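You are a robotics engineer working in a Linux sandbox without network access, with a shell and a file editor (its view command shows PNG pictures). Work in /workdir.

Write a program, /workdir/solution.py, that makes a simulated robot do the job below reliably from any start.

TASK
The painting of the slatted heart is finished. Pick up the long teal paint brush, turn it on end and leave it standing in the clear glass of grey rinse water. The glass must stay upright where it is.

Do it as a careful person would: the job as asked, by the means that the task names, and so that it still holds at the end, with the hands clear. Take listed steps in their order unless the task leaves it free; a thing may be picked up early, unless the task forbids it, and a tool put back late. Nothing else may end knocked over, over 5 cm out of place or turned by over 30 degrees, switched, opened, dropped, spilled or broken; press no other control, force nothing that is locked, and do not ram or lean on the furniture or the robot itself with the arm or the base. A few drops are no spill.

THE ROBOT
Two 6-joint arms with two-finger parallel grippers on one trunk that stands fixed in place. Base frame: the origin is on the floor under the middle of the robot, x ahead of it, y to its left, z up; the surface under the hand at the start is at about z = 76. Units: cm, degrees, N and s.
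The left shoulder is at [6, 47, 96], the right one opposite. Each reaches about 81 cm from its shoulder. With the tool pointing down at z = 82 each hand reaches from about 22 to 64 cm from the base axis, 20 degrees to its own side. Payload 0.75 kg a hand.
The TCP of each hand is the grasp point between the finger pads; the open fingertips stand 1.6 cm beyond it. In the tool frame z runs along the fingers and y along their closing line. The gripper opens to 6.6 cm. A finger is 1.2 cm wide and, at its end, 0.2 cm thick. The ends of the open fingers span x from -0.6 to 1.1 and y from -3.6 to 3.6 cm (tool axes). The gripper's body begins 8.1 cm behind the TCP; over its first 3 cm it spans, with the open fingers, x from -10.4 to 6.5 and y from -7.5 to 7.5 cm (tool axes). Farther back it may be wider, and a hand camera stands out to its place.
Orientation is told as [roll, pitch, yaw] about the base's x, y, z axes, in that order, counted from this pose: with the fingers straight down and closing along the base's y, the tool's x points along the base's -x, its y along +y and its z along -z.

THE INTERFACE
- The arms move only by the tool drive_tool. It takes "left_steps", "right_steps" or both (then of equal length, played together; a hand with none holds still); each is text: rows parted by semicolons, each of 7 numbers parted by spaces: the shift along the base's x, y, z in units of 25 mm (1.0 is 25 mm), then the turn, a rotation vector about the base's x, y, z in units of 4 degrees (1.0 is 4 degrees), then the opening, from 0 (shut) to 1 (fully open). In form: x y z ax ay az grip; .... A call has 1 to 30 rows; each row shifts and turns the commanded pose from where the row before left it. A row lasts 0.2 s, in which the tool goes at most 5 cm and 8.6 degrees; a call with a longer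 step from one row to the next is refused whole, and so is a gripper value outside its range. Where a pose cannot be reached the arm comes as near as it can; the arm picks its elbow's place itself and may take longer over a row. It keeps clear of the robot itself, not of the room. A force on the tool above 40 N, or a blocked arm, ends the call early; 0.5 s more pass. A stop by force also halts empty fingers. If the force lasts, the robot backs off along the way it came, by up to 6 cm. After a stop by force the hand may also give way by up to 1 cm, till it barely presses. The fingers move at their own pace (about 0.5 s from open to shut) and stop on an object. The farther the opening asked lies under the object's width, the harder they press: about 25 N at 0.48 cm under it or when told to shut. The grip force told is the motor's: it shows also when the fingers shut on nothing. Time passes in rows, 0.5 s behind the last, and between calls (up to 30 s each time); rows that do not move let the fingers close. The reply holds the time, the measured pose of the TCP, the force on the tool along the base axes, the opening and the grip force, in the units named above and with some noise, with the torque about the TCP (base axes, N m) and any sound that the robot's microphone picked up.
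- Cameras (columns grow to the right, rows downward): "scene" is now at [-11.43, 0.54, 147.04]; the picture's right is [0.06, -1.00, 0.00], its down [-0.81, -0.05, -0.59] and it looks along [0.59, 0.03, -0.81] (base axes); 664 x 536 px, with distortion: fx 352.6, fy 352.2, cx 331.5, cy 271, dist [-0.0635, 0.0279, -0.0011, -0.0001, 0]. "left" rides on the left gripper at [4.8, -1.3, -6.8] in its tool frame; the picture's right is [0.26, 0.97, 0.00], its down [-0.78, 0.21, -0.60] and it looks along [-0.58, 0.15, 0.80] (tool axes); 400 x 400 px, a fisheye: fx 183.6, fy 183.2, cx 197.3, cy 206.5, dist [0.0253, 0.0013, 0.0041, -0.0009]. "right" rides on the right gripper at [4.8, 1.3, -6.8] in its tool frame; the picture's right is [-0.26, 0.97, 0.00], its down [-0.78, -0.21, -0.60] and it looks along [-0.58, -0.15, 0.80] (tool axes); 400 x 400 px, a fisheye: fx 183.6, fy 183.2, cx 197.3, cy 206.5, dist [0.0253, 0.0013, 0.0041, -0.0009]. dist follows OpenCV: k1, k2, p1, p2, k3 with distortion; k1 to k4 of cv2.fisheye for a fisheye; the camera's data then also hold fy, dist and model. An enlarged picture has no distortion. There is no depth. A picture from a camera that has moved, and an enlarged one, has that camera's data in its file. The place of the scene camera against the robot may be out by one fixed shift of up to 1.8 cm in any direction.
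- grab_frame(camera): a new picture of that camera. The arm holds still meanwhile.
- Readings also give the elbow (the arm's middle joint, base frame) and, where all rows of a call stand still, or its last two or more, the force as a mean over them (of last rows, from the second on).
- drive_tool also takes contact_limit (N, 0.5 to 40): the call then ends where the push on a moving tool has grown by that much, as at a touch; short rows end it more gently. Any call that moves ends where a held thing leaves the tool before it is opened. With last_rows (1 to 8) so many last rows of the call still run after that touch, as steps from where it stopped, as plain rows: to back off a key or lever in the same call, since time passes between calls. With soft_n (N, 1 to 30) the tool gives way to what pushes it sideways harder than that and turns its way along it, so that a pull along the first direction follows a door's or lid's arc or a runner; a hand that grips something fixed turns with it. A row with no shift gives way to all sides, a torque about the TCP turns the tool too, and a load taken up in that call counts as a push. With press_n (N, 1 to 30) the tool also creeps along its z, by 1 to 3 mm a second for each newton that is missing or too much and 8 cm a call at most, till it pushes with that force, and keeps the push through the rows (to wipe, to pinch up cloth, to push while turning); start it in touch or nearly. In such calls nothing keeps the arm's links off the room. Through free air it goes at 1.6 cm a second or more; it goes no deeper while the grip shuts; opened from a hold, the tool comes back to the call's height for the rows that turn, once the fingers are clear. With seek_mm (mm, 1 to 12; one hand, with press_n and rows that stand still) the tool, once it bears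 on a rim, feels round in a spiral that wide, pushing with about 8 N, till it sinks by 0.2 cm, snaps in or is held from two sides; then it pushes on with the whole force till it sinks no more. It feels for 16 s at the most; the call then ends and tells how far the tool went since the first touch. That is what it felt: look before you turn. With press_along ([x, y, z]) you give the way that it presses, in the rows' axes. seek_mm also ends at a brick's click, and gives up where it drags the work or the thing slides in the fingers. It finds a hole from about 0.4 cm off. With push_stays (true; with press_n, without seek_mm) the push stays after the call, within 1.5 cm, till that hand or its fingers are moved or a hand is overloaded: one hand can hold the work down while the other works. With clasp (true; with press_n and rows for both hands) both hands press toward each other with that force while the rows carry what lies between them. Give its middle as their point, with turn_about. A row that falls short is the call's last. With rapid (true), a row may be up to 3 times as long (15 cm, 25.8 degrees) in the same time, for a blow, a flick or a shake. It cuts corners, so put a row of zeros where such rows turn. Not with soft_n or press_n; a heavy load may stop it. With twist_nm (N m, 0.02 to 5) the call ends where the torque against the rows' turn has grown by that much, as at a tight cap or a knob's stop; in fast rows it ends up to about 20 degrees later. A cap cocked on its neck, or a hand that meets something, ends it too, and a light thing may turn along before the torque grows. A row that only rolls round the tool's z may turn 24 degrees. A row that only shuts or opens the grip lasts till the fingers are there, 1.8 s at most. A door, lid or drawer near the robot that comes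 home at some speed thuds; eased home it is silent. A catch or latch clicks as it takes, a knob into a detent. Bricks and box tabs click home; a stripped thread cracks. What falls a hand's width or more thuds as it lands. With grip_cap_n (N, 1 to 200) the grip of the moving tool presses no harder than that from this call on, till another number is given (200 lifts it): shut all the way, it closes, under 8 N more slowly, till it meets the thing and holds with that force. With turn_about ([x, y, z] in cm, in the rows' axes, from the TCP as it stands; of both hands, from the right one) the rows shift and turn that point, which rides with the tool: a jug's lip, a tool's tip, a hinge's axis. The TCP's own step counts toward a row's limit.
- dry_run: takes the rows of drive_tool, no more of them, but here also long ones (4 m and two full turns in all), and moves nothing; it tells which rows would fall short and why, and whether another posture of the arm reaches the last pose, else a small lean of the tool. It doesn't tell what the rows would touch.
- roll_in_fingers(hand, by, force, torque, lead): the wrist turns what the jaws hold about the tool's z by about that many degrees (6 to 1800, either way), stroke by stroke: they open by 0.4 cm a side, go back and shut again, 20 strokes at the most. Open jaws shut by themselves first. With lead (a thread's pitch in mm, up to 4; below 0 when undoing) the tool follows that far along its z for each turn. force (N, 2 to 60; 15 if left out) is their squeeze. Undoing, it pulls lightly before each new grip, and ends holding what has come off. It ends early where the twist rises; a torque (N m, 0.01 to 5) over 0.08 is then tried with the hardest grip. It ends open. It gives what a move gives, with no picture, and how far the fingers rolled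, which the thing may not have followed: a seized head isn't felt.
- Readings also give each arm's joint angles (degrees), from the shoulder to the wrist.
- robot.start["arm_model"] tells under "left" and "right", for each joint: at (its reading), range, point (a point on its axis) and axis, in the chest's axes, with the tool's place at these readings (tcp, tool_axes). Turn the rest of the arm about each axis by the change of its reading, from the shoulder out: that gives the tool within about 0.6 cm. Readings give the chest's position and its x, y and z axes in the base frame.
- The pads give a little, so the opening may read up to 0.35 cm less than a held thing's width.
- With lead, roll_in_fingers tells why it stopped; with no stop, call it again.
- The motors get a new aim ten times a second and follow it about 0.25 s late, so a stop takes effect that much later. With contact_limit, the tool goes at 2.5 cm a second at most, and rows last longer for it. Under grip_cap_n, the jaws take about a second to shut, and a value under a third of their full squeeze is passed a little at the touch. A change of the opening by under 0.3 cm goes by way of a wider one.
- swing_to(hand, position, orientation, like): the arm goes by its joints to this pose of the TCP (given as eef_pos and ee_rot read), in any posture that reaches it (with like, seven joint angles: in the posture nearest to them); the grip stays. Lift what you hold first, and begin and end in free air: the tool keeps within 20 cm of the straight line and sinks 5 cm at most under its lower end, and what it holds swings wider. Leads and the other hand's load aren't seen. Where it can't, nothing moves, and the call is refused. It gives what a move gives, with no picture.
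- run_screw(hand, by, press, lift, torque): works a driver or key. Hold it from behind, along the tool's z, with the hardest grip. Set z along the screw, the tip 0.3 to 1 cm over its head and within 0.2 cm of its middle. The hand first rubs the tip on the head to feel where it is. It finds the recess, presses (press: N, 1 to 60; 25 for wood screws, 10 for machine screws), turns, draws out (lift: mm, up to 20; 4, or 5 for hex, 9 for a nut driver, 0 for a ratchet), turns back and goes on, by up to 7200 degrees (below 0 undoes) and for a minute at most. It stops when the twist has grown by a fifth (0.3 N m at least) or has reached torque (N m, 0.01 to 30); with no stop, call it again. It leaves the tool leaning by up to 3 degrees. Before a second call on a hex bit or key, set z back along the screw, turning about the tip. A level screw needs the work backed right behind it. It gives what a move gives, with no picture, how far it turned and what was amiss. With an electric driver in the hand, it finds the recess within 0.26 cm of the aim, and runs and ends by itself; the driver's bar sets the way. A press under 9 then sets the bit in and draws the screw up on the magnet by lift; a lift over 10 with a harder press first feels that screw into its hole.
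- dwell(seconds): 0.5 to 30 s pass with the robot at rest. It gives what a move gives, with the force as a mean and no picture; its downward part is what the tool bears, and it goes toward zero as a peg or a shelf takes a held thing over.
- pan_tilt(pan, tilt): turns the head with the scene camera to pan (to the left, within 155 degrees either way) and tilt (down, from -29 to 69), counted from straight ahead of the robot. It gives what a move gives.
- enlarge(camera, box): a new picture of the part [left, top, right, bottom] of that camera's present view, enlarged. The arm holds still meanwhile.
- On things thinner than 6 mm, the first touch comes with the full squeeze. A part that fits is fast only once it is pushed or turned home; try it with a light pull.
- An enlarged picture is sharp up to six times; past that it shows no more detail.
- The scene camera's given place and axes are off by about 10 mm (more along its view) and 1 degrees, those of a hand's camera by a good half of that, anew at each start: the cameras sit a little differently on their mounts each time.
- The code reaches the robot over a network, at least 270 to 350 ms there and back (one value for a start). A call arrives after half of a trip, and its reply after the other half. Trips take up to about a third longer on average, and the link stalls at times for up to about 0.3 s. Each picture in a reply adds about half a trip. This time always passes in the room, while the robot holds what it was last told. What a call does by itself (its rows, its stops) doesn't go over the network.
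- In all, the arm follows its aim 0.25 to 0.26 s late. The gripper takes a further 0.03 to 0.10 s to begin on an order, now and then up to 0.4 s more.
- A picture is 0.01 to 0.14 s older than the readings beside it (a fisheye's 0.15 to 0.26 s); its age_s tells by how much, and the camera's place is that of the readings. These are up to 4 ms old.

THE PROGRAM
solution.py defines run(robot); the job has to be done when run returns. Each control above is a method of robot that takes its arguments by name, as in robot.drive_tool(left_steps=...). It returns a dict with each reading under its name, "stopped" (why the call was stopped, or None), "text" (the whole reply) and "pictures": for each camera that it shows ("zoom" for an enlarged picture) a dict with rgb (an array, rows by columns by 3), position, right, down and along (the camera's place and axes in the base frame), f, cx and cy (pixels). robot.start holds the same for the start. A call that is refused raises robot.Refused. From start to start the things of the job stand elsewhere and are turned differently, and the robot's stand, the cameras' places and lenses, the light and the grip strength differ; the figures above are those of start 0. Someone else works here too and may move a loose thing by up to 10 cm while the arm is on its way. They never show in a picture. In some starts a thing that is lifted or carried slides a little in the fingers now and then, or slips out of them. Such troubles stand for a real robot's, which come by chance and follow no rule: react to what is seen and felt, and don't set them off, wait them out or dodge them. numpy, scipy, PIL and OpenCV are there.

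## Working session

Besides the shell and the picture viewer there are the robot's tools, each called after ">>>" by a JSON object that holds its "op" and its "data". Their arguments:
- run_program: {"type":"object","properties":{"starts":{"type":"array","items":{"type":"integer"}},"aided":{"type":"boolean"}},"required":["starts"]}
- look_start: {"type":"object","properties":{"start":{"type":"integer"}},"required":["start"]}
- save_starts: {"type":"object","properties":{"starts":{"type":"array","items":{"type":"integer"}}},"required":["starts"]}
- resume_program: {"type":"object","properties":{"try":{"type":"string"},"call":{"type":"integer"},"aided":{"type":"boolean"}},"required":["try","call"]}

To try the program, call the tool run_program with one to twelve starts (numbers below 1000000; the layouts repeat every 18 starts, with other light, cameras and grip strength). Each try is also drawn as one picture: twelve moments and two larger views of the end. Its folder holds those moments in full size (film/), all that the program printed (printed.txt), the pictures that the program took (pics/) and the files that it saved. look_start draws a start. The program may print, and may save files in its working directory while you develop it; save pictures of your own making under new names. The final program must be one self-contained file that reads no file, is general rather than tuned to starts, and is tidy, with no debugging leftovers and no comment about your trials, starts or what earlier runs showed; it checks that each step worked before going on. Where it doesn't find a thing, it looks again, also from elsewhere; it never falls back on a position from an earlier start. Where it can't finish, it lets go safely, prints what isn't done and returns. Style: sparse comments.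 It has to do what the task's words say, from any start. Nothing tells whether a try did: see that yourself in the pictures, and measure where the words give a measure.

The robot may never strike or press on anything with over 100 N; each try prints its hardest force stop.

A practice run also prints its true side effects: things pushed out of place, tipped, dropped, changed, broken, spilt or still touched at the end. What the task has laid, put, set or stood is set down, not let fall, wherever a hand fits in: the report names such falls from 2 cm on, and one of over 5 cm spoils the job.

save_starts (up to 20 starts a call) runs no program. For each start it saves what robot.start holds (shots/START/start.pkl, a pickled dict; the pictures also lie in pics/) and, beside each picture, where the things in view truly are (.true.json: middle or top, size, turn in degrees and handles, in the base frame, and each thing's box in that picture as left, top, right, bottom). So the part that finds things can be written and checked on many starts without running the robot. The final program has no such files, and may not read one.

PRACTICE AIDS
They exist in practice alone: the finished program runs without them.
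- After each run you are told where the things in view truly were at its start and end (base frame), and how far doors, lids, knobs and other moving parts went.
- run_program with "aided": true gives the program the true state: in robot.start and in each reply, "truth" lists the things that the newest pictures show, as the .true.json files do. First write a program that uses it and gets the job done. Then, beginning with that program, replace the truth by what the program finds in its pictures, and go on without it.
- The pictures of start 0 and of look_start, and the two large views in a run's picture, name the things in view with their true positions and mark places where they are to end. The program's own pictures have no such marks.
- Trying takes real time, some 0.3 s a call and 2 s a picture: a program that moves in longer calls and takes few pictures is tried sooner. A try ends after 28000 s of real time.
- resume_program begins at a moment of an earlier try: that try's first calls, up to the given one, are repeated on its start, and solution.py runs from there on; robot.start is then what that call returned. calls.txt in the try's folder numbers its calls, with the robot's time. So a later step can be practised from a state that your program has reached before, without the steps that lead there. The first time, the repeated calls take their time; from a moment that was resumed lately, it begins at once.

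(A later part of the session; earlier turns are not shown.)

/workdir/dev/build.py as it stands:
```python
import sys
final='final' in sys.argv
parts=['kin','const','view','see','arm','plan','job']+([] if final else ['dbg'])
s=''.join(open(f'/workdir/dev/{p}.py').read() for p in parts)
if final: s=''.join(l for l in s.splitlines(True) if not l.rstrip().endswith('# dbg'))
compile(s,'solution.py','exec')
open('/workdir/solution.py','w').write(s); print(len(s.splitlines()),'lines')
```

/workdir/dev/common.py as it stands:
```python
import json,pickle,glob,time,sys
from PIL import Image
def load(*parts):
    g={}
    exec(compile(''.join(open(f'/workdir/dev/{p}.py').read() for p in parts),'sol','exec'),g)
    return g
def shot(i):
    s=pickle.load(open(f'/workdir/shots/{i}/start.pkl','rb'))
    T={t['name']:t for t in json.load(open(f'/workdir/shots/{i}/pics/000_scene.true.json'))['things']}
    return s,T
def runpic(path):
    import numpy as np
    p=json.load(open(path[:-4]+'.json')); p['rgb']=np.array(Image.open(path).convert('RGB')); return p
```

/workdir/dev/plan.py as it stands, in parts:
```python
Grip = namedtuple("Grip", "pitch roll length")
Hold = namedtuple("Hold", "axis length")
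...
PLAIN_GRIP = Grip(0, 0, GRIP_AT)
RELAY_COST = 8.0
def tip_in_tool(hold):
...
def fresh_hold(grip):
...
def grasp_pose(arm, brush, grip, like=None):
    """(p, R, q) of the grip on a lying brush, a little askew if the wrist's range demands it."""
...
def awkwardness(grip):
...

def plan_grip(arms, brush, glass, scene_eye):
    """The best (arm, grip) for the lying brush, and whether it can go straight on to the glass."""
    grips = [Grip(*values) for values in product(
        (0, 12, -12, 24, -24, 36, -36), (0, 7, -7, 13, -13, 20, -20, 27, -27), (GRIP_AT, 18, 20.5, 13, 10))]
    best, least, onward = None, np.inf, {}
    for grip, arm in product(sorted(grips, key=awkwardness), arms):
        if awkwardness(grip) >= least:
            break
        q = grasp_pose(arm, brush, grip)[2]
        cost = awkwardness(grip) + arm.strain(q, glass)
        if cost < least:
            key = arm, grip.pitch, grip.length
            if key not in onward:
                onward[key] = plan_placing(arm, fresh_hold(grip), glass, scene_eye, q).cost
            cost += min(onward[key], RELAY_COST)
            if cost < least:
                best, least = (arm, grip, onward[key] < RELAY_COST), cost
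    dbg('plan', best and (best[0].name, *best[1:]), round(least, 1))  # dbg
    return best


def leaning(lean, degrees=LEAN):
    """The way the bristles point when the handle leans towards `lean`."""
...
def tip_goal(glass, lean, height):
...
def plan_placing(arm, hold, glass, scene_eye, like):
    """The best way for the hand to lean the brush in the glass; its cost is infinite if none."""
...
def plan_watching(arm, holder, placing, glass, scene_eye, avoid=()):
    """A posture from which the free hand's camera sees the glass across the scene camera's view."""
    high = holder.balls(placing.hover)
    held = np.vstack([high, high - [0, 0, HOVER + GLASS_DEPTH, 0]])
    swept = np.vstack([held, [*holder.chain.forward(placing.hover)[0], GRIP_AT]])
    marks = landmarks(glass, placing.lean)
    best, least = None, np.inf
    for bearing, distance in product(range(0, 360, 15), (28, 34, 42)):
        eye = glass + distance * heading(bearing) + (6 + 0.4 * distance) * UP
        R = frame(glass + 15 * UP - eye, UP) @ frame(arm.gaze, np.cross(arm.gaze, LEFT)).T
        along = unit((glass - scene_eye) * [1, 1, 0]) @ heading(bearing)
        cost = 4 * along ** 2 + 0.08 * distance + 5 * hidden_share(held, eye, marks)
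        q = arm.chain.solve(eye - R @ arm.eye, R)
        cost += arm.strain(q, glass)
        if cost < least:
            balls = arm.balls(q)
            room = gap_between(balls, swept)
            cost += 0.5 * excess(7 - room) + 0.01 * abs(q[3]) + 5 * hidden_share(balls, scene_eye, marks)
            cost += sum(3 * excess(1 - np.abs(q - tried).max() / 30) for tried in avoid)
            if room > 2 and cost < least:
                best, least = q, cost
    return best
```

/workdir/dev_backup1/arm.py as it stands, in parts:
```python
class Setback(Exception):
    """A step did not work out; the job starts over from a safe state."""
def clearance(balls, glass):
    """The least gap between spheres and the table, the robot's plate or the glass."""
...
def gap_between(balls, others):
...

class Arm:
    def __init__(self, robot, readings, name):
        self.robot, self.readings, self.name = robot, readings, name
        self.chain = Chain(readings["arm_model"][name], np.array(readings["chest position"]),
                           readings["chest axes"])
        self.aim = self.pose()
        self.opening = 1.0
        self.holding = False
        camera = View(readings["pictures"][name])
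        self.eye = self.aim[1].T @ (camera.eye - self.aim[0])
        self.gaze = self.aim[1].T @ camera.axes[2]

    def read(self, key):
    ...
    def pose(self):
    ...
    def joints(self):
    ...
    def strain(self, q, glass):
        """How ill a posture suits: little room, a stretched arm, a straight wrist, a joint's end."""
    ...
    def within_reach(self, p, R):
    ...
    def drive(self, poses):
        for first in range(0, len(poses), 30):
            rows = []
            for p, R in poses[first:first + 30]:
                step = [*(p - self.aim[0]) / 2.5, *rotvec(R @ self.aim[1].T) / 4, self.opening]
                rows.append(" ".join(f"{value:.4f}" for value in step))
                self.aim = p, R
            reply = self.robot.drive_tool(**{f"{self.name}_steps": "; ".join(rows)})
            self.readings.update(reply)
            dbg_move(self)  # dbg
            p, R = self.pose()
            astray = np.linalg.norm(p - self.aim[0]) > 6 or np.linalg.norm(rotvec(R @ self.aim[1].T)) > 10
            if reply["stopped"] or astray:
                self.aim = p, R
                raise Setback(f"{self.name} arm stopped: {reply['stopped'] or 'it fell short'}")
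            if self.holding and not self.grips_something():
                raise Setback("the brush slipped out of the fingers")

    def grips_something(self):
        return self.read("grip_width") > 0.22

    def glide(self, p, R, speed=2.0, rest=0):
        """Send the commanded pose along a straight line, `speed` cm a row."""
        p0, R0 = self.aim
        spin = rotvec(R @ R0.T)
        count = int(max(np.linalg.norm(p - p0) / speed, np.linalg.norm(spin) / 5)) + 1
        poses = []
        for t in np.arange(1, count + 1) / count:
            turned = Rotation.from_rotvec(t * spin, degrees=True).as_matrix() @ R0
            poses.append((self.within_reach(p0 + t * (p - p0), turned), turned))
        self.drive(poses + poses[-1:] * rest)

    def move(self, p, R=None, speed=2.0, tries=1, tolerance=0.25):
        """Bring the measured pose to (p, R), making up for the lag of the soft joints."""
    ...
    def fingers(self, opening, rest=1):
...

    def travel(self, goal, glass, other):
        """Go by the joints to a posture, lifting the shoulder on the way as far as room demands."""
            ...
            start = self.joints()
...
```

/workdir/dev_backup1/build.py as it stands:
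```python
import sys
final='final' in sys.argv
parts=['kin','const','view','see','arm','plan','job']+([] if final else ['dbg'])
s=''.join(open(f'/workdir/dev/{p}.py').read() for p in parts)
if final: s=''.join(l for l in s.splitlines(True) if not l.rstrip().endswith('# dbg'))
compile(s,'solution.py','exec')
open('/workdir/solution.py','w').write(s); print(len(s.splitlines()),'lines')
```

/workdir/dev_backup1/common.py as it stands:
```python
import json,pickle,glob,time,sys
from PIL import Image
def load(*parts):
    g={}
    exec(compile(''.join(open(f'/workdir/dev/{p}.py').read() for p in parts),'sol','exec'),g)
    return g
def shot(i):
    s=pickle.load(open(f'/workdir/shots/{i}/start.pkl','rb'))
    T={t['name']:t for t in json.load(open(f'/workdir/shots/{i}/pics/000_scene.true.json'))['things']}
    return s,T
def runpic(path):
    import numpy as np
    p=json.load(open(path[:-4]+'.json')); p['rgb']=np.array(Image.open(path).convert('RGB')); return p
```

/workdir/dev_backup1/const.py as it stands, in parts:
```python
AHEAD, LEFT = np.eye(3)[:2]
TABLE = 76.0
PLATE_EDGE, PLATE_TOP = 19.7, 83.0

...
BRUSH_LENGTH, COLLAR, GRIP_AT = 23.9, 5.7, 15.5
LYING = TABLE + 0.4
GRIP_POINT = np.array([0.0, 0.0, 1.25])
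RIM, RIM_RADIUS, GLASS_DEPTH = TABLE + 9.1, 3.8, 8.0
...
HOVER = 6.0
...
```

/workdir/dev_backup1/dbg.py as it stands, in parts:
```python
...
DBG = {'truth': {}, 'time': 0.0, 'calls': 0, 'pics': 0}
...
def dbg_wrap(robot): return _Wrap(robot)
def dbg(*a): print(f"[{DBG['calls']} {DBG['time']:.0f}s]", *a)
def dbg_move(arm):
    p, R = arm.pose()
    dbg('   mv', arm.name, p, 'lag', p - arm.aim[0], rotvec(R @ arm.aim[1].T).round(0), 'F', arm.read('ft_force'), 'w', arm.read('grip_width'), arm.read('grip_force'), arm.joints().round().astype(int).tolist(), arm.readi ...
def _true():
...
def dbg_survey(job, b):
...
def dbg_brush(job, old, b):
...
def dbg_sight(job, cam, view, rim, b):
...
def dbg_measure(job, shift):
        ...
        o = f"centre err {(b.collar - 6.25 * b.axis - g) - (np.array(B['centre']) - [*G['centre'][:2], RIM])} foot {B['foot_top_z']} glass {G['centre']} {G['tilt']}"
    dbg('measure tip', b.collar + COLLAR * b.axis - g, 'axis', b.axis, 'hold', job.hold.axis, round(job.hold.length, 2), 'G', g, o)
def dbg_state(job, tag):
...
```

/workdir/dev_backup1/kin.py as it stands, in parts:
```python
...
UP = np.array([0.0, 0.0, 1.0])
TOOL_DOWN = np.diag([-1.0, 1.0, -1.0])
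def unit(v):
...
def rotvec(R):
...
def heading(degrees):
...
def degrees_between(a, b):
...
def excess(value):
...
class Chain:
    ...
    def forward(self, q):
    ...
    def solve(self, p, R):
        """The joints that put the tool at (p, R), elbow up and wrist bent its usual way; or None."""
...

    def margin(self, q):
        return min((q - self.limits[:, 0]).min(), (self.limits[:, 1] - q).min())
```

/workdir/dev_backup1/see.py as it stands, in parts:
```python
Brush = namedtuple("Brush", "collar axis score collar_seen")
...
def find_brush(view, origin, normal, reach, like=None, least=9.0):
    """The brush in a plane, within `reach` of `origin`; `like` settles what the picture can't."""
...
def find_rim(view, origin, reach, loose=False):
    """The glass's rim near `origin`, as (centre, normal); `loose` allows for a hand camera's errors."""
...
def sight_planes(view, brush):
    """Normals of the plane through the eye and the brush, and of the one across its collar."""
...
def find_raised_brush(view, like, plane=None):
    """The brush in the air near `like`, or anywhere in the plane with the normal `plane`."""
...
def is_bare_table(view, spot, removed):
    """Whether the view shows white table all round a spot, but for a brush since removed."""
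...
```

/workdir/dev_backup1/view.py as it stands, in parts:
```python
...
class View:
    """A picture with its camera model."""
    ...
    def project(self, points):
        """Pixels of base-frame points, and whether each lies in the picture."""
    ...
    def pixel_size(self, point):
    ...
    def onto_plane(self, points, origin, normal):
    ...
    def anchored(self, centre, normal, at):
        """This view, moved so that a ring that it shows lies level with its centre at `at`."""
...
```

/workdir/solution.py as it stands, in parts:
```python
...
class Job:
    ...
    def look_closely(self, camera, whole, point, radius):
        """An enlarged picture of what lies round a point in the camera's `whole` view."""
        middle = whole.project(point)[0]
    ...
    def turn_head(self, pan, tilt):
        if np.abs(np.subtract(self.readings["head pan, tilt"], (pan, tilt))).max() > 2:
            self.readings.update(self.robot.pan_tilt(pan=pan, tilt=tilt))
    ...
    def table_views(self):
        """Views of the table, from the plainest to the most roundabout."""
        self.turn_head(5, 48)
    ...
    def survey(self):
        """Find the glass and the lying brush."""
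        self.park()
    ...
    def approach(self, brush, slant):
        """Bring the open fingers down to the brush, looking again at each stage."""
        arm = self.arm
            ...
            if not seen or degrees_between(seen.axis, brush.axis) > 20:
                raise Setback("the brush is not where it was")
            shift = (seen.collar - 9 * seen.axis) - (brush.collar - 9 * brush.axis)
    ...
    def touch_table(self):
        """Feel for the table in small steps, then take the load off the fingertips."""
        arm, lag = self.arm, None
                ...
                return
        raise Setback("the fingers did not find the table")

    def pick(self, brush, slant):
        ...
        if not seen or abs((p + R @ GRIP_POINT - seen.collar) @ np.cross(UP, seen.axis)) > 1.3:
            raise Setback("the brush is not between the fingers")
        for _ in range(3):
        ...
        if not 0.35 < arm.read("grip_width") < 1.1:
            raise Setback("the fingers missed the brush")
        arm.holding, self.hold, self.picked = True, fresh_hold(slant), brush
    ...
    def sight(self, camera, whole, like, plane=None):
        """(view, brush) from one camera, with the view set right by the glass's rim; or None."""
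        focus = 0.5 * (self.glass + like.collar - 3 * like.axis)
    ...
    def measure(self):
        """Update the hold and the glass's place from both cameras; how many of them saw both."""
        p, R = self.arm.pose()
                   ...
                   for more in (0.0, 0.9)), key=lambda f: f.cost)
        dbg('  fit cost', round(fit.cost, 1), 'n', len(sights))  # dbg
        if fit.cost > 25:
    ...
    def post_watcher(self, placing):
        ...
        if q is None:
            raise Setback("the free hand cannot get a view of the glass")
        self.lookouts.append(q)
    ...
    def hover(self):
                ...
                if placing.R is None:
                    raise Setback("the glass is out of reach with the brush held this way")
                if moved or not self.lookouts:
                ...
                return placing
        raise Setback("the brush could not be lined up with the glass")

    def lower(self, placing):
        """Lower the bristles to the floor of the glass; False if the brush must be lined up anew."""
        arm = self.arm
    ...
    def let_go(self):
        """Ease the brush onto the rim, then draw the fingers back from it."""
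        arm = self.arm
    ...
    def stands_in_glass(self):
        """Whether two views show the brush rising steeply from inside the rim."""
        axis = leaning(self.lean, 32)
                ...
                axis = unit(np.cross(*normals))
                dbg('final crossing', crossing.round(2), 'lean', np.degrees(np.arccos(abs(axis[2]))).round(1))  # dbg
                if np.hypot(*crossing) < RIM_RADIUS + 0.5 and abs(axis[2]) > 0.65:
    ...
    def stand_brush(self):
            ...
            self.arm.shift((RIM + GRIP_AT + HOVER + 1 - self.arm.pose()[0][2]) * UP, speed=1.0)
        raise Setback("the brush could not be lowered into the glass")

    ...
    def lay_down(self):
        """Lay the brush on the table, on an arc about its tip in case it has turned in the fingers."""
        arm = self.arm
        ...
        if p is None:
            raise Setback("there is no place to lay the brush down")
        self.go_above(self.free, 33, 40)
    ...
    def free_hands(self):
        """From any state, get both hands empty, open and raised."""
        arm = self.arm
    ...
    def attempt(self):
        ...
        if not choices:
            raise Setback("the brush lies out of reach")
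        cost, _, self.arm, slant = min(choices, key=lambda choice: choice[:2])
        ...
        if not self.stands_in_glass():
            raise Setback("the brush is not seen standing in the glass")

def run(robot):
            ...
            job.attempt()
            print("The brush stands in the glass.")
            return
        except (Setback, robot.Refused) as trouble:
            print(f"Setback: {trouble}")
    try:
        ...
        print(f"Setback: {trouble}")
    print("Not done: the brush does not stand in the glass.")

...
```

```bash
cd /workdir && python3 - <<'E'
def sub(f,old,new,n=1):
    s=open(f).read(); assert s.count(old)>=1,(f,old); 
    if n==1: assert s.count(old)==1,(f,old,s.count(old))
    open(f,'w').write(s.replace(old,new))
sub('dev/kin.py','''    def margin(self, q):''','''    def drawn_to(self, q, point):
        """q with its first three joints changed to bring the tool as near to a point as it goes."""
        def misses(x):
            return np.r_[self.forward(np.r_[x, q[3:]])[0] - point, 0.1 * (x - q[:3])]

        low, high = self.limits[:3, 0] + [5, 5, 30], self.limits[:3, 1] - 5
        fit = least_squares(misses, q[:3], bounds=(np.minimum(low, q[:3] - 1), np.maximum(high, q[:3] + 1)))
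        return np.r_[fit.x, q[3:]]

    def margin(self, q):''')
a=open('dev/arm.py').read()
a=a[:a.index('    def travel(')]+'''    def travel(self, goal, glass, others):
        """Go to a posture: the wrist by its joints, the tool on a line that bows up if it needs room."""
        start = self.chain.solve(*self.aim)
        if start is None or np.abs(start - self.joints()).max() > 30:
            start = self.joints()
        first, last = (self.chain.forward(q)[0] for q in (start, goal))
        # A load is carried over the table, well in from its edge.
        inward = np.clip(MID_TABLE - (first[0] + last[0]) / 2, 0, 8) if self.hold else 0

        def route(rise):
            bow = rise * UP + inward * AHEAD
            return [self.chain.drawn_to(start + t * (goal - start),
                                        first + t * (last - first) + np.sin(np.pi * t) * bow)
                    for t in np.linspace(0, 1, 11)]

        def room(q):
            balls = self.balls(q)
            if self.hold:
                # A brush that turns in the fingers may point any way.
                balls = np.vstack([balls, [*self.chain.forward(q)[0], self.hold.length - 1]])
            return min(clearance(balls, glass), gap_between(balls, others) + 2, 5.0)

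        best, most = None, -np.inf
        for rise in (0, 5, 10, 16, 24):
            if most < 5 - 0.02 * rise:
                knots = route(rise)
                merit = np.mean([room(q) for q in knots]) - 0.02 * rise
                if merit > most:
                    best, most = knots, merit
                    chosen = rise  # dbg
        poses = []
        for a, b in zip(best, best[1:]):
            (p0, R0), (p1, R1) = self.chain.forward(a)[:2], self.chain.forward(b)[:2]
            poses.append(max(np.linalg.norm(p1 - p0) / 2.5, np.linalg.norm(rotvec(R1 @ R0.T)) / 6))
        rows = np.r_[0, np.cumsum(poses)] + np.linspace(0, 1, len(best))
        times = np.linspace(0, rows[-1], int(rows[-1]) + 2)
        postures = np.transpose([np.interp(times, rows, joint) for joint in np.transpose(best)])
        dbg('travel', self.name, 'rise', chosen, 'rows', len(times), 'room', [round(float(room(q)), 1) for q in best[::2]], [self.chain.forward(q)[0].round().astype(int).tolist() for q in best[::2]], goal)  # dbg
        self.drive([self.chain.forward(q)[:2] for q in postures])
'''
a=a.replace('''        poses = []
        for a, b in zip(best, best[1:]):
            (p0, R0), (p1, R1) = self.chain.forward(a)[:2], self.chain.forward(b)[:2]
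            poses.append(max(np.linalg.norm(p1 - p0) / 2.5, np.linalg.norm(rotvec(R1 @ R0.T)) / 6))
        rows = np.r_[0, np.cumsum(poses)] + np.linspace(0, 1, len(best))
''','''        poses = [self.chain.forward(q)[:2] for q in best]
        rows = np.cumsum([0] + [0.1 + rows_between(a, b, 2.5) for a, b in zip(poses, poses[1:])])
''')
a=a.replace('''class Arm:
''','''def rows_between(a, b, speed):
    return max(np.linalg.norm(b[0] - a[0]) / speed, np.linalg.norm(rotvec(b[1] @ a[1].T)) / 5.5)


class Arm:
''')
a=a.replace('''        count = int(max(np.linalg.norm(p - p0) / speed, np.linalg.norm(spin) / 5)) + 1
''','''        count = int(rows_between(self.aim, (p, R), speed)) + 1
''')
a=a.replace('self.holding = False','self.hold = None').replace('if self.holding and','if self.hold and')
a=a.replace('''    def grips_something(self):
        return self.read("grip_width") > 0.22
''','''    def grips_something(self):
        return self.read("grip_width") > 0.22

    def height_over_table(self):
        """How far the lowest corner of the fingertips stands above the table."""
        p, R = self.pose()
        return p[2] + 1.6 * R[2, 2] - np.abs(R[2, :2]) @ [0.6, self.read("grip_width") / 2 + 0.2] - TABLE
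''')
open('dev/arm.py','w').write(a)
sub('dev/const.py','TABLE = 76.0\n','TABLE, MID_TABLE = 76.0, 39.0\n')
sub('dev/plan.py','def plan_grip(arms, brush, glass, scene_eye):','def plan_grip(arms, brush, glass, scene_eye, failed):')
sub('dev/plan.py','''        cost = awkwardness(grip) + arm.strain(q, glass)
''','''        cost = awkwardness(grip) + arm.strain(q, glass) + 1.5 * failed.count((arm, grip))
''')
sub('dev/plan.py','[*holder.chain.forward(placing.hover)[0], GRIP_AT]','[*holder.chain.forward(placing.hover)[0], 16]')
E
cat > dev/job.py <<'E'


class Job:
    def __init__(self, robot):
        self.robot = robot
        self.readings = dict(robot.start)
        self.arms = [Arm(robot, self.readings, name) for name in ("left", "right")]
        self.arm, self.free = self.arms
        self.scene = self.overview = View(robot.start["pictures"]["scene"])
        self.scene_error = np.zeros(3)
        self.glass = self.brush = self.grip = self.placing = self.watcher = None
        self.lookouts, self.tried = [], []

    def look(self, camera):
        view = View(self.robot.grab_frame(camera=camera)["pictures"][camera])
        if camera == "scene":
            view.eye -= self.scene_error
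            self.scene = view
        return view

    def look_closely(self, camera, whole, point, radius):
        """An enlarged picture of what lies round a point in the camera's `whole` view."""
        middle = whole.project(point)[0]
        half = radius / whole.pixel_size(point)
        box = np.clip([middle - half, middle + half], 0, whole.size)
        if (box[1] - box[0]).min() < 20:
            return whole
        reply = self.robot.enlarge(camera=camera, box=[int(v) for v in box.ravel()])
        view = View(reply["pictures"]["zoom"])
        view.eye = whole.eye.copy()
        return view

    def turn_head(self, pan, tilt):
        if np.abs(np.subtract(self.readings["head pan, tilt"], (pan, tilt))).max() > 2:
            self.readings.update(self.robot.pan_tilt(pan=pan, tilt=tilt))

    def travel(self, arm, goal):
        other = self.arms[arm is self.arms[0]]
        obstacles = other.balls(other.joints())
        if self.placing and not arm.hold:
            # The brush may be standing in the glass, leaning any way.
            obstacles = np.vstack([obstacles, [*self.glass, 15]])
        arm.travel(goal, self.glass, obstacles)

    def go_above(self, arm, x=33, aside=40):
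        p = np.array([x, aside * np.sign(arm.chain.shoulder[1]), 106.0])
        if np.linalg.norm(arm.pose()[0] - p) > 4:
            arm.rise(104)
            self.travel(arm, arm.chain.solve(p, TOOL_DOWN))

    def table_views(self):
        """Views of the table, from the plainest to the most roundabout."""
        self.turn_head(5, 48)
        self.overview = self.look("scene")
        yield self.overview
        for x, y in product((32, 52), (-24, 0, 24)):
            yield self.look_closely("scene", self.scene, np.array([x, y, TABLE]), 26)
        for pan in (-25, 30):
            self.turn_head(pan, 55)
            view = self.look("scene")
            self.turn_head(5, 48)
            self.scene = self.overview
            yield view
        for arm, (x, aside) in product(self.arms[::-1], ((32, 22), (30, 2), (44, 14))):
            self.go_above(arm, x, aside)
            view = self.look(arm.name)
            self.go_above(arm)
            yield view

    def survey(self):
        """Find the glass and the lying brush."""
        for arm in self.arms:
            self.go_above(arm)
        brush = glass = None
        for view in self.table_views():
            brush = brush or find_brush(view, np.array([42, 0, LYING]), UP, 55)
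            if glass is None and (rim := find_rim(view, np.array([42, 5, RIM]), 42, view.fisheye)):
                glass = view.onto_plane(rim[0], RIM * UP, UP)
            if brush and glass is not None:
                break
        else:
            raise Setback(f"the {'glass' if brush else 'brush'} is not to be seen")
        if not self.brush or np.linalg.norm(brush.collar - self.brush.collar) > 2:
            self.tried = []
        self.brush, self.glass = brush, glass
        dbg_survey(self, brush)  # dbg

    def look_down(self, leeway):
        """Correct the places of the brush and the glass by the picture of the nearing hand."""
        view, old = self.look(self.arm.name), self.brush
        seen = find_brush(view, old.collar - 6 * old.axis, UP, 20, old, least=5.0)
        dbg_brush(self, old, seen)  # dbg
        shift = seen and (seen.collar - 9 * seen.axis) - (old.collar - 9 * old.axis)
        if not seen or degrees_between(seen.axis, old.axis) > 20 or np.linalg.norm(shift) > leeway:
            raise Setback("the brush is not where it was")
        # A small shift is the cameras' own error and holds for the glass too; a large one is a move.
        shift *= min(1, 0.4 * leeway / (np.linalg.norm(shift) + 1e-9))
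        if np.linalg.norm((self.glass - view.eye)[:2]) < 20 and view.eye[2] > RIM + 8:
            if rim := find_rim(view, self.glass, 5, loose=True):
                dbg('  rim from hand', rim[0] - self.glass, view.onto_plane(rim[0], RIM * UP, UP) - self.glass, 'brush shift', shift)  # dbg
                shift = (rim[0] - self.glass) * [1, 1, 0]
        self.brush, self.glass, self.scene_error = seen, self.glass + shift, self.scene_error - shift

    def approach(self):
        """Bring the open fingers down to the brush, looking again at each stage."""
        arm = self.arm
        p, R, q = grasp_pose(arm, self.brush, self.grip)
        high = arm.chain.solve(arm.within_reach(p + 14 * R[:, 2] / R[2, 2], R), R)
        arm.opening = 0.7
        self.travel(arm, arm.chain.drawn_to(q, p + 14 * UP) if high is None else high)
        for leeway, height, opening in ((7.0, 6.0, 0.6), (3.0, 2.4, 0.5)):
            self.look_down(leeway)
            p, R, q = grasp_pose(arm, self.brush, self.grip, arm.joints())
            if q is None or clearance(arm.balls(q), self.glass) < 0.3:
                raise Setback("there is no room to grip the brush this way")
            arm.opening = opening
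            arm.move(p + height * R[:, 2] / R[2, 2], R, tries=2, tolerance=0.35)

    def touch_table(self):
        """Feel for the table in small steps, then take the load off the fingertips."""
        arm, free_lag = self.arm, None
        up = arm.aim[1][:, 2] / arm.aim[1][2, 2]
        step = max(arm.height_over_table() - 0.9, 0.35)
        for _ in range(16):
            before = arm.pose()[0][2]
            arm.shift(-step * up, speed=0.4, rest=1)
            z, step = arm.pose()[0][2], 0.35
            lag = z - arm.aim[0][2]
            # Friction holds the arm back too, so a stall counts only once it has been sinking freely.
            if before - z > 0.2:
                free_lag = lag
            elif free_lag is not None and lag - free_lag > (0.45 if arm.height_over_table() < 0.6 else 0.9):
                arm.shift((lag - free_lag + 0.3) * up, rest=1)
                return
        raise Setback("the fingers did not find the table")

    def pick(self):
        arm = self.arm
        self.tried.append((arm, self.grip))
        self.approach()
        self.touch_table()
        brush, view = self.brush, self.look(arm.name)
        seen = find_brush(view, brush.collar - 9 * brush.axis, UP, 12, brush, least=4.0)
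        dbg_brush(self, brush, seen)  # dbg
        p, R = arm.pose()
        if not seen or abs((p + R @ GRIP_POINT - seen.collar) @ np.cross(UP, seen.axis)) > 1.3:
            raise Setback("the brush is not between the fingers")
        arm.fingers(0.24)
        if self.grip.roll:
            # The lower finger of a tilted hand rises as it shuts, so the hand has to follow it down.
            arm.shift(-(0.5 + 1.3 * abs(R[2, 1])) * UP, rest=1)
        for _ in range(3):
            arm.fingers(0.0)
            if arm.read("grip_force") > 9:
                break
            arm.fingers(0.24)
        if not arm.grips_something() or arm.read("grip_width") > 1.1:
            raise Setback("the fingers missed the brush")
        arm.hold = fresh_hold(self.grip)
        arm.shift(5 * UP, speed=1.0)

    def held_brush(self):
        p, R = self.arm.pose()
        axis = R @ self.arm.hold.axis
        return Brush(p + R @ tip_in_tool(self.arm.hold) - COLLAR * axis, axis, 0.0, False)

    def sight(self, camera, whole, like, plane=None):
        """(view, brush) from one camera, with the view set right by the glass's rim; or None."""
        focus = 0.5 * (self.glass + like.collar - 3 * like.axis)
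        radius = 12 + 0.3 * np.linalg.norm(like.collar - self.glass)
        for reach in (7, 15):
            view = self.look_closely(camera, whole, focus, radius) if reach == 7 else self.look(camera)
            rim = find_rim(view, self.glass, reach, whole.fisheye)
            if rim:
                view = view.anchored(*rim, self.glass)
                brush = find_raised_brush(view, like, plane)
                dbg_sight(self, camera, view, rim, brush)  # dbg
                if brush:
                    return view, brush
        return None

    def sights(self, like, plane=None):
        return [self.sight("scene", self.scene, like, plane),
                self.sight(self.free.name, self.watcher, like, plane)]

    def measure(self):
        """Update the hold and the glass's place from both cameras; how many of them saw both."""
        (p, R), old = self.arm.pose(), self.arm.hold
        sights = [s for s in self.sights(self.held_brush(), R[:, 1]) if s]
        pivot = np.arctan2(old.axis[2], old.axis[0])

        def unpack(x):
            return Hold(unit([np.cos(x[0]), x[1], np.sin(x[0])]), x[2]), x[3:]

        def misses(x):
            hold, shift = unpack(x)
            axis = R @ hold.axis
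            collar = p + R @ tip_in_tool(hold) - COLLAR * axis - shift
            terms = [(x[0] - pivot) / 0.7, x[1] / 0.06, (x[2] - old.length) / 1.2,
                     *shift[:2] / 4, (self.glass[2] + shift[2] - RIM) / 0.8]
            for view, brush in sights:
                along, across = sight_planes(view, brush)
                terms += [(collar - view.eye) @ along / 0.15, axis @ along / 0.02,
                          (collar - view.eye) @ across / (0.2 if brush.collar_seen else 1.0)]
            return terms

        fit = min((least_squares(misses, [pivot + more, 0, old.length, 0, 0, 0])
                   for more in (0.0, 0.9)), key=lambda f: f.cost)
        dbg('  fit cost', round(fit.cost, 1), 'n', len(sights))  # dbg
        if fit.cost > 25:
            return 0
        self.arm.hold, shift = unpack(fit.x)
        dbg_measure(self, shift)  # dbg
        self.glass = self.glass + shift
        return len(sights)

    def post_watcher(self):
        q = plan_watching(self.free, self.arm, self.placing, self.glass, self.scene.eye, self.lookouts)
        if q is None:
            raise Setback("the free hand cannot get a view of the glass")
        self.lookouts.append(q)
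        self.travel(self.free, q)
        self.watcher = self.look(self.free.name)

    def tip_error(self, height):
        p, R = self.arm.pose()
        return tip_goal(self.glass, self.placing.lean, height) - p - R @ tip_in_tool(self.arm.hold)

    def lean_error(self):
        return degrees_between(self.held_brush().axis, leaning(self.placing.lean))

    def lift_clear(self):
        self.arm.rise(RIM + self.arm.hold.length + 3)

    def hover(self):
        """Turn the brush on end and bring it over the glass."""
        arm, planned_for = self.arm, None
        self.lift_clear()
        for _ in range(10):
            moved = planned_for is None or np.linalg.norm(self.glass - planned_for) > 5
            if moved or self.lean_error() > 8:
                placing = plan_placing(arm, arm.hold, self.glass, self.scene.eye, arm.joints())
                if placing.R is None:
                    raise Setback("the glass is out of reach with the brush held this way")
                self.placing = placing
                if moved:
                    self.lookouts, planned_for = [], self.glass
                    self.post_watcher()
                self.travel(arm, placing.hover)
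            lean = self.placing.lean
            R = cv2.Rodrigues(np.cross(self.held_brush().axis, leaning(lean)))[0] @ arm.pose()[1]
            arm.move(tip_goal(self.glass, lean, HOVER - 2) - R @ tip_in_tool(arm.hold), R, tries=2)
            if self.measure() < 2:
                if self.lean_error() <= 8:
                    self.post_watcher()
            elif self.lean_error() < 4 and np.linalg.norm(self.tip_error(HOVER - 2)) < 2:
                return
        raise Setback("the brush could not be lined up with the glass")

    def lower(self):
        """Lower the bristles to the floor of the glass; False if the brush must be lined up anew."""
        arm = self.arm
        for height in (1.5, -2.5, 2.5 - GLASS_DEPTH, 0.3 - GLASS_DEPTH):
            for _ in range(3):
                arm.move(arm.pose()[0] + self.tip_error(height), speed=0.8, tries=3)
                seen = self.measure()
                error = self.tip_error(height)
                if self.lean_error() > 9 or np.hypot(*error[:2]) > 2.5 or (height > 0 and seen < 2):
                    return False
                if np.hypot(*error[:2]) < 0.8 and error[2] > -0.5:
                    break
        return True

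    def let_go(self):
        """Ease the brush onto the rim, then draw the fingers back from it."""
        arm = self.arm
        arm.hold = None
        for opening in (0.2, 0.35, 0.6, 1.0):
            if opening > arm.opening:
                arm.fingers(opening, rest=2)
        dbg_state(self, 'open')  # dbg
        _, R = arm.pose()
        arm.shift(1.2 * R[:, 1] * (R[:, 1] @ self.placing.lean), speed=0.6)
        arm.shift(12 * unit(-R[:, 2] + UP * excess(0.2 + R[2, 2])), speed=1.2)
        arm.rise(108)
        dbg_state(self, 'back')  # dbg

    def stand_brush(self):
        for _ in range(3):
            self.hover()
            if self.lower():
                return self.let_go()
            self.arm.shift(UP * excess(RIM + self.arm.hold.length + HOVER - self.arm.pose()[0][2]), speed=1.0)
        raise Setback("the brush could not be lowered into the glass")

    def stands_in_glass(self):
        """Whether two views show the brush rising steeply from inside the rim."""
        axis = leaning(self.placing.lean, 32)
        like = Brush(self.glass + 3.2 * self.placing.lean + 3 * axis, axis, 0.0, False)
        for trial in range(4):
            if trial == 1:
                self.go_above(self.arm)
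            elif trial > 1:
                self.post_watcher()
            sights = self.sights(like)
            if all(sights):
                normals = np.array([sight_planes(*s)[0] for s in sights])
                offsets = [n @ (view.eye - self.glass) for n, (view, _) in zip(normals, sights)]
                crossing = np.linalg.lstsq(normals[:, :2], offsets, rcond=None)[0]
                axis = unit(np.cross(*normals))
                dbg('final crossing', crossing.round(2), 'lean', np.degrees(np.arccos(abs(axis[2]))).round(1))  # dbg
                if np.hypot(*crossing) < RIM_RADIUS + 0.5 and abs(axis[2]) > 0.65:
                    return True
            if trial and (all(sights) or not any(sights)):
                break
        return False

    def spare_spot(self, grip):
        """A bare place on the table from which the better placed hand can take the brush; or None."""
        taker = min(self.arms, key=lambda arm: plan_placing(
            arm, fresh_hold(PLAIN_GRIP), self.glass, self.scene.eye, arm.joints()).cost)
        best, least = None, np.inf
        for x, y, yaw in product((32, 38, 44), range(-24, 25, 6), range(0, 360, 45)):
            axis = heading(yaw)
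            spot = Brush(np.array([x, y, LYING]) + 6 * axis, axis, 0.0, False)
            line = spot.collar - np.linspace(-COLLAR, BRUSH_LENGTH - COLLAR, 9)[:, None] * axis
            cost = excess(14 - np.linalg.norm((line - self.glass)[:, :2], axis=1).min())
            cost += 0.03 * np.hypot(x - MID_TABLE, y) + 0.5 * excess(28 - line[:, 0].min())
            if cost < least and is_bare_table(self.overview, spot, self.brush):
                cost += self.arm.strain(grasp_pose(self.arm, spot, grip)[2], self.glass)
                cost += min(taker.strain(grasp_pose(taker, spot, PLAIN_GRIP)[2], self.glass), RELAY_COST)
                if cost < least:
                    best, least = spot, cost
        return best

    def lay_down(self):
        """Lay the brush on the table, on an arc about its tip in case it has turned in the fingers."""
        arm, self.placing = self.arm, None
        self.lift_clear()
        pitch = np.clip(np.degrees(np.arctan2(arm.hold.axis[2], arm.hold.axis[0])), -36, max(self.grip.pitch, 0))
        grip = Grip(pitch, 0, arm.hold.length)
        spot = self.spare_spot(grip)
        if spot is None:
            spot, grip = self.brush, self.grip
        p, R, q = grasp_pose(arm, spot, grip)
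        if q is None:
            raise Setback("there is no place to lay the brush down")
        self.go_above(self.free)
        arc = [arm.within_reach(p + 2 * UP + (grip.length + 1.5) * (UP * np.sin(a) + spot.axis * (1 - np.cos(a))), R)
               for a in np.radians(np.linspace(85, 0, 18))]
        self.travel(arm, arm.chain.drawn_to(q, arc[0]))
        arm.glide(arc[0], R)
        arm.drive([(point, R) for point in arc[1:]])
        self.touch_table()
        arm.hold = None
        arm.fingers(0.4, rest=2)

    def free_hands(self):
        """From any state, get both hands empty, open and raised."""
        arm = self.arm
        if arm.hold and arm.grips_something():
            self.lay_down()
        elif self.placing and np.linalg.norm((arm.pose()[0] - self.glass)[:2]) < 10:
            self.let_go()
        arm.hold = None
        if arm.opening < 1:
            arm.fingers(max(arm.opening, 0.4))
            if arm.height_over_table() < 8:
                arm.shift(-8 * arm.aim[1][:, 2], speed=1.5)
            arm.rise(104)
            arm.fingers(1.0)

    def attempt(self):
        self.free_hands()
        if self.placing and self.watcher and self.stands_in_glass():
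            return
        self.placing = self.watcher = None
        self.survey()
        plan = plan_grip(self.arms, self.brush, self.glass, self.scene.eye, self.tried)
        plan = dbg_plan(self, plan)  # dbg
        if not plan:
            raise Setback("the brush lies out of reach")
        self.arm, self.grip, direct = plan
        self.free = self.arms[self.arm is self.arms[0]]
        self.pick()
        dbg_picked(self)  # dbg
        if not direct:
            raise Setback("the brush has to be laid down and gripped anew")
        self.stand_brush()
        if not self.stands_in_glass():
            self.watcher = None
            raise Setback("the brush is not seen standing in the glass")


def run(robot):
    robot = dbg_wrap(robot)  # dbg
    job = Job(robot)
    for _ in range(10):
        try:
            job.attempt()
            print("The brush stands in the glass.")
            return
        except (Setback, robot.Refused) as trouble:
            print(f"Setback: {trouble}")
    for _ in range(3):
        try:
            job.free_hands()
            break
        except (Setback, robot.Refused) as trouble:
            print(f"Setback: {trouble}")
    print("Not done: the brush does not stand in the glass.")
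E
python3 - <<'E'
s=open('/workdir/dev/dbg.py').read()
s=s.replace("job.hold.","job.arm.hold.")
s=s.replace('''def dbg(*a): print(f"[{DBG['calls']} {DBG['time']:.0f}s]", *a)''','''def dbg(*a):
    with open('log.txt', 'a') as f: print(f"[{DBG['calls']} {DBG['time']:.0f}s]", *a, file=f)
    if a and a[0] in ('plan', 'TRUE', 'final crossing', 'forced'): print(f"[{DBG['calls']} {DBG['time']:.0f}s]", *a)''')
s+='''FORCE = {}
def _forced(job):
    B, G = _true()
    if G:
        for k, v in FORCE.items():
            if np.hypot(*(np.array(k) - G['centre'][:2])) < 0.3: return v
    return {}
def dbg_plan(job, plan):
    f = _forced(job)
    if 'grip' in f and not DBG.get('picked'):
        plan = (job.arms[f.get('arm', 1)], Grip(*f['grip']), f.get('direct', True)); dbg('forced', plan[1:])
    return plan
def dbg_picked(job):
    f = _forced(job)
    if 'glass' in f and not DBG.get('picked'):
        job.glass = job.glass + f['glass']; job.scene_error = job.scene_error; dbg('forced', 'glass', f['glass'])
    DBG['picked'] = True
'''
open('/workdir/dev/dbg.py','w').write(s)
E
python3 dev/build.py
```

```text
1168 lines
```

```bash
cd /workdir && python3 - <<'E'
s=open('dev/job.py').read()
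s=s.replace('''        arm.shift(5 * UP, speed=1.0)
''','''        arm.shift(5 * UP, speed=1.0)
        self.tried.pop()
''')
open('dev/job.py','w').write(s)
s=open('dev/dbg.py').read()
s=s.replace("FORCE = {}","""FORCE = {(40.0,12.7): dict(grip=(0,27,15.5)), (42.9,8.5): dict(grip=(36,0,20.5)), (43.6,11.1): dict(grip=(-36,0,13), direct=False),
  (43.9,12.9): dict(grip=(0,-20,10), direct=False), (40.7,10.3): dict(glass=(6,-5,0))}""")
open('dev/dbg.py','w').write(s)
E
cat > /tmp/t6.py <<'E'
import sys; sys.path.insert(0,'dev')
from common import *
import numpy as np
g=load('kin','const','view','see','arm','plan'); LOG=[]; g['dbg']=lambda *a:LOG.append(a); globals().update(g)
I=lambda q:None if q is None else np.round(q).astype(int).tolist()
for i,grip in ((2,(0,27,15.5)),(8,(36,0,20.5)),(15,(-36,0,13)),(7,(0,-20,10))):
    s,T=shot(i); A=[Arm(None,s,h) for h in('left','right')]; arm=A[1]
    B=np.array(T['teal flat brush']['centre']);u=heading(T['teal flat brush']['yaw']);G=np.array(T['rinse glass']['centre']);G[2]=RIM
    b=Brush(B+5.95*u,u,0,True); eye=np.array([-11,0.7,148.]); grip=Grip(*grip)
    p,R,q=grasp_pose(arm,b,grip)
    print(i,I(q),arm.strain(q,G),q is not None and plan_placing(arm,fresh_hold(grip),G,eye,q).cost)
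for a in A:
    for x,y in ((33,40),(32, 22), (30, 2), (44, 14)): print(I(a.chain.solve(np.array([x,y*np.sign(a.chain.shoulder[1]),106]),TOOL_DOWN)))
E
python3 /tmp/t6.py; python3 dev/build.py
```

```text
2 [32, 33, 106, 42, 39, 166] 0.1467847518473917 1.32410974251987
8 None inf False
15 [58, 58, 58, -23, 92, 144] 0.868452949777577 inf
7 [41, 34, 100, 20, 58, -45] 0.0 inf
[14, -15, 106, 0, 89, 14]
[44, 0, 90, 0, 90, 44]
[62, 36, 36, 0, 108, 62]
[41, 33, 41, 0, 106, 41]
[15, -15, 106, 0, 89, 15]
[44, 0, 90, 0, 90, 44]
[62, 36, 36, 0, 108, 62]
[41, 33, 41, 0, 106, 41]
1170 lines
```

```bash
cd /workdir && sed -i 's/(8,(36,0,20.5))/(10,(36,0,20.5))/' /tmp/t6.py && python3 /tmp/t6.py | head -2 && sed -i 's/(42.9,8.5): dict(grip=(36/(33.9,7.8): dict(grip=(36/' dev/dbg.py && python3 dev/build.py
```

```text
2 [32, 33, 106, 42, 39, 166] 0.1467847518473917 1.32410974251987
10 [20, 43, 89, 47, 52, 67] 0.35238388231803963 0.6173826092048708
1170 lines
```

>>> {"op": "run_program", "data": {"starts": [2,10,15,7,11,14], "aided": true}}

```text
start 2: the program ran to its end; ended at 54 s after 37 calls; force stops 0; side effects: teal brush is still touched; picture: runs/022_start2/film.png
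truly, at the start (base frame, cm): teal flat brush middle [42.7, -15.9, 76.4], turned 4.0 degrees; rinse glass middle [40.0, 12.7, 80.6], turned 31.0 degrees
truly, at the end (base frame, cm): teal flat brush middle [42.7, -17.0, 89.4], turned 8.0 degrees; rinse glass middle [40.0, 12.7, 80.6], turned 31.0 degrees; slatted wooden heart middle [77.9, -16.8, 76.4], turned 154.0 degrees; small wooden heart middle [62.9, 46.0, 76.3], turned -80.0 degrees; paint-stained paper middle [78.7, -26.3, 76.0]
[4 8s] plan ('right', Grip(pitch=0, roll=0, length=15.5), np.True_) 0.7
[4 8s] forced (Grip(pitch=0, roll=27, length=15.5), True)
Setback: right arm stopped: it fell short
Setback: right arm stopped: it fell short
Setback: right arm stopped: it fell short
Setback: right arm stopped: it fell short
Setback: right arm stopped: it fell short
Setback: right arm stopped: it fell short
Setback: right arm stopped: it fell short
Setback: right arm stopped: it fell short
Setback: right arm stopped: it fell short
Setback: right arm stopped: it fell short
Setback: right arm stopped: it fell short
Setback: right arm stopped: it fell short
Setback: right arm stopped: it fell short
Not done: the brush does not stand in the glass.

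start 10: the program ran to its end; ended at 293 s after 150 calls; force stops 9, the hardest at 40 N; side effects: none; picture: runs/022_start10/film.png
truly, at the start (base frame, cm): teal flat brush middle [46.2, -10.1, 76.4], turned 101.0 degrees; rinse glass middle [33.9, 7.8, 80.6], turned 82.0 degrees; pine plaque middle [63.0, 27.0, 76.6], turned -90.0 degrees
truly, at the end (base frame, cm): teal flat brush middle [46.2, -10.1, 76.4], turned 101.0 degrees; rinse glass middle [33.9, 7.8, 80.6], turned 82.0 degrees; slatted wooden heart middle [72.9, -21.8, 76.4], turned 154.0 degrees; paint-stained paper middle [73.7, -31.3, 76.0]; small wooden heart middle [57.9, 41.0, 76.3], turned -80.0 degrees; white paint lid middle [78.4, -5.3, 76.6], turned -90.0 degrees; wooden star middle [64.3, 47.6, 76.3], turned -70.0 degrees; pine plaque middle [63.0, 27.0, 76.6], turned -90.0 degrees
m stopped: stopped in row 3 (right hand): the force on the tool passed its limit at 40 N (the readings are from after the stop); the commanded pose is now the measured one
[45 89s] plan ('right', Grip(pitch=0, roll=0, length=15.5), np.True_) 1.3
[45 89s] forced (Grip(pitch=36, roll=0, length=20.5), True)
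Setback: right arm stopped: stopped in row 3 (right hand): the force on the tool passed its limit at 40 N (the readings are from after the stop); the commanded pose is now the measured one
[60 119s] plan ('right', Grip(pitch=0, roll=0, length=15.5), np.True_) 1.3
[60 119s] forced (Grip(pitch=36, roll=0, length=20.5), True)
Setback: right arm stopped: stopped in row 3 (right hand): the force on the tool passed its limit at 40 N (the readings are from after the stop); the commanded pose is now the measured one
[75 148s] plan ('right', Grip(pitch=0, roll=0, length=15.5), np.True_) 1.3
[75 148s] forced (Grip(pitch=36, roll=0, length=20.5), True)
Setback: right arm stopped: stopped in row 3 (right hand): the force on the tool passed its limit at 40 N (the readings are from after the stop); the commanded pose is now the measured one
[90 178s] plan ('right', Grip(pitch=0, roll=0, length=15.5), np.True_) 1.3
[90 178s] forced (Grip(pitch=36, roll=0, length=20.5), True)
Setback: right arm stopped: stopped in row 3 (right hand): the force on the tool passed its limit at 40 N (the readings are from after the stop); the commanded pose is now the measured one
[105 207s] plan ('right', Grip(pitch=0, roll=0, length=15.5), np.True_) 1.3
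[105 207s] forced (Grip(pitch=36, roll=0, length=20.5), True)
Setback: right arm stopped: stopped in row 3 (right hand): the force on the tool passed its limit at 40 N (the readings are from after the stop); the commanded pose is now the measured one
[121 238s] plan ('right', Grip(pitch=0, roll=0, length=15.5), np.True_) 1.3
[121 238s] forced (Grip(pitch=36, roll=0, length=20.5), True)
Setback: right arm stopped: stopped in row 3 (right hand): the force on the tool passed its limit at 40 N (the readings are from after the stop); the commanded pose is now the measured one
[136 267s] plan ('right', Grip(pitch=0, roll=0, length=15.5), np.True_) 1.3
[136 267s] forced (Grip(pitch=36, roll=0, length=20.5), True)
Setback: right arm stopped: stopped in row 3 (right hand): the force on the tool passed its limit at 40 N (the readings are from after the stop); the commanded pose is now the measured one
Not done: the brush does not stand in the glass.

start 15: the program ran to its end; ended at 103 s after 63 calls; force stops 0; side effects: none; picture: runs/022_start15/film.png
truly, at the start (base frame, cm): teal flat brush middle [37.0, -10.8, 76.4], turned 99.0 degrees; rinse glass middle [43.6, 11.1, 80.6], turned -21.0 degrees
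truly, at the end (base frame, cm): teal flat brush middle [37.1, -10.7, 76.4], turned 100.0 degrees; rinse glass middle [43.6, 11.1, 80.6], turned -21.0 degrees; small wooden heart middle [57.9, 41.0, 76.3], turned -80.0 degrees; wooden star middle [64.3, 47.6, 76.3], turned -70.0 degrees; pine plaque middle [63.0, 27.0, 76.6], turned -90.0 degrees; wide brush middle [66.0, 9.6, 76.5], turned 2.0 degrees; fine brush middle [64.9, 14.1, 76.4], turned -2.0 degrees
[4 9s] plan ('right', Grip(pitch=0, roll=0, length=15.5), np.True_) 1.3
[4 9s] forced (Grip(pitch=-36, roll=0, length=13), False)
Setback: the fingers missed the brush
Setback: right arm stopped: it fell short
Setback: right arm stopped: it fell short
Setback: right arm stopped: it fell short
Setback: right arm stopped: it fell short
Setback: row 1 steps farther than a row can; nothing moved
Setback: right arm stopped: it fell short
Setback: row 1 steps farther than a row can; nothing moved
Setback: right arm stopped: it fell short
[38 64s] plan ('right', Grip(pitch=0, roll=0, length=15.5), np.True_) 1.3
[38 64s] forced (Grip(pitch=-36, roll=0, length=13), False)
Setback: the fingers missed the brush
Setback: right arm stopped: it fell short
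Setback: right arm stopped: it fell short
Setback: right arm stopped: it fell short
Not done: the brush does not stand in the glass.

start 7: the program ran to its end; ended at 204 s after 119 calls; force stops 0; side effects: none; picture: runs/022_start7/film.png
truly, at the start (base frame, cm): teal flat brush middle [32.0, -14.9, 76.4], turned -106.0 degrees; rinse glass middle [43.9, 12.9, 80.6], turned -98.0 degrees; pine plaque middle [63.0, 17.0, 76.6], turned -90.0 degrees; small wooden heart middle [57.9, 31.0, 76.3], turned -80.0 degrees; fine brush middle [64.9, 4.1, 76.4], turned -2.0 degrees
truly, at the end (base frame, cm): teal flat brush middle [48.1, 13.1, 86.7], turned -179.0 degrees; rinse glass middle [43.9, 12.9, 80.6], turned -98.0 degrees; small wooden heart middle [57.9, 31.0, 76.3], turned -80.0 degrees; wooden star middle [64.3, 37.6, 76.3], turned -70.0 degrees; pine plaque middle [63.0, 17.0, 76.6], turned -90.0 degrees; fine brush middle [64.9, 4.1, 76.4], turned -2.0 degrees; wide brush middle [66.0, -0.4, 76.5], turned 2.0 degrees; wooden tag middle [71.0, 32.0, 76.3], turned -102.0 degrees
[4 9s] plan ('right', Grip(pitch=0, roll=0, length=15.5), np.True_) 0.8
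[4 9s] forced (Grip(pitch=0, roll=-20, length=10), False)
Setback: the brush has to be laid down and gripped anew
Setback: the fingers did not find the table
[65 116s] plan ('right', Grip(pitch=0, roll=0, length=15.5), np.True_) 0.6
[113 194s] TRUE open centre [4.2 0.2] lean 35.9 tip at -2.8 [76.9, 96.5] tilt 52 yaw -179.0 [43.9, 12.9, 80.6] 0
[117 202s] TRUE back centre [4.2 0.2] lean 35.9 tip at -2.8 [76.9, 96.5] tilt 52 yaw -179.0 [43.9, 12.9, 80.6] 0
[119 202s] final crossing [2.87 0.16] lean 36.1
The brush stands in the glass.

start 11: the program ran to its end; ended at 99 s after 64 calls; force stops 0; side effects: none; picture: runs/022_start11/film.png
truly, at the start (base frame, cm): teal flat brush middle [30.1, -17.4, 76.4], turned -84.0 degrees; rinse glass middle [40.7, 10.3, 80.6], turned 162.0 degrees; small wooden heart middle [52.9, 26.0, 76.3], turned -80.0 degrees; pine plaque middle [58.0, 12.0, 76.6], turned -90.0 degrees; fine brush middle [59.9, -0.9, 76.4], turned -2.0 degrees; wooden star middle [59.3, 32.6, 76.3], turned -70.0 degrees; wide brush middle [61.0, -5.4, 76.5], turned 2.0 degrees
truly, at the end (base frame, cm): teal flat brush middle [44.9, 11.0, 86.7], turned -168.0 degrees; rinse glass middle [40.7, 10.3, 80.6], turned 162.0 degrees; fine brush middle [59.9, -0.9, 76.4], turned -2.0 degrees; small wooden heart middle [52.9, 26.0, 76.3], turned -80.0 degrees; wide brush middle [61.0, -5.4, 76.5], turned 2.0 degrees; pine plaque middle [58.0, 12.0, 76.6], turned -90.0 degrees; wooden star middle [59.3, 32.6, 76.3], turned -70.0 degrees; sanding block middle [70.0, 10.0, 77.4], turned -85.0 degrees; wooden tag middle [66.0, 27.0, 76.3], turned -102.0 degrees
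[4 9s] plan ('right', Grip(pitch=0, roll=-7, length=15.5), np.True_) 1.5
[23 37s] forced glass (6, -5, 0)
[58 90s] TRUE open centre [4.2 0.7] lean 35.9 tip at -2.8 [76.9, 96.5] tilt 52 yaw -168.0 [40.7, 10.3, 80.6] 0
[62 97s] TRUE back centre [4.2 0.7] lean 35.9 tip at -2.8 [76.9, 96.5] tilt 52 yaw -168.0 [40.7, 10.3, 80.6] 0
[64 97s] final crossing [2.78 0.36] lean 36.0
The brush stands in the glass.

start 14: the program ran to its end; ended at 92 s after 58 calls; force stops 0; side effects: none; picture: runs/022_start14/film.png
truly, at the start (base frame, cm): teal flat brush middle [52.0, -8.8, 76.4], turned -91.0 degrees; rinse glass middle [43.2, 2.2, 80.6], turned -178.0 degrees
truly, at the end (base frame, cm): teal flat brush middle [45.9, -1.1, 86.8], turned 134.0 degrees; rinse glass middle [43.2, 2.2, 80.6], turned -178.0 degrees; small wooden heart middle [62.9, 36.0, 76.3], turned -80.0 degrees; pine plaque middle [68.0, 22.0, 76.6], turned -90.0 degrees; wide brush middle [71.0, 4.6, 76.5], turned 2.0 degrees; fine brush middle [69.9, 9.1, 76.4], turned -2.0 degrees; slatted wooden heart middle [77.9, -26.8, 76.4], turned 154.0 degrees
[4 9s] plan ('right', Grip(pitch=-12, roll=0, length=15.5), np.True_) 3.0
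[52 83s] TRUE open centre [ 2.7 -3.3] lean 35.5 tip at -2.7 [76.9, 96.6] tilt 127 yaw 134.0 [43.2, 2.2, 80.6] 0
[56 90s] TRUE back centre [ 2.7 -3.3] lean 35.5 tip at -2.7 [76.9, 96.6] tilt 127 yaw 134.0 [43.2, 2.2, 80.6] 0
[58 90s] final crossing [ 1.78 -2.35] lean 38.1
The brush stands in the glass.
```

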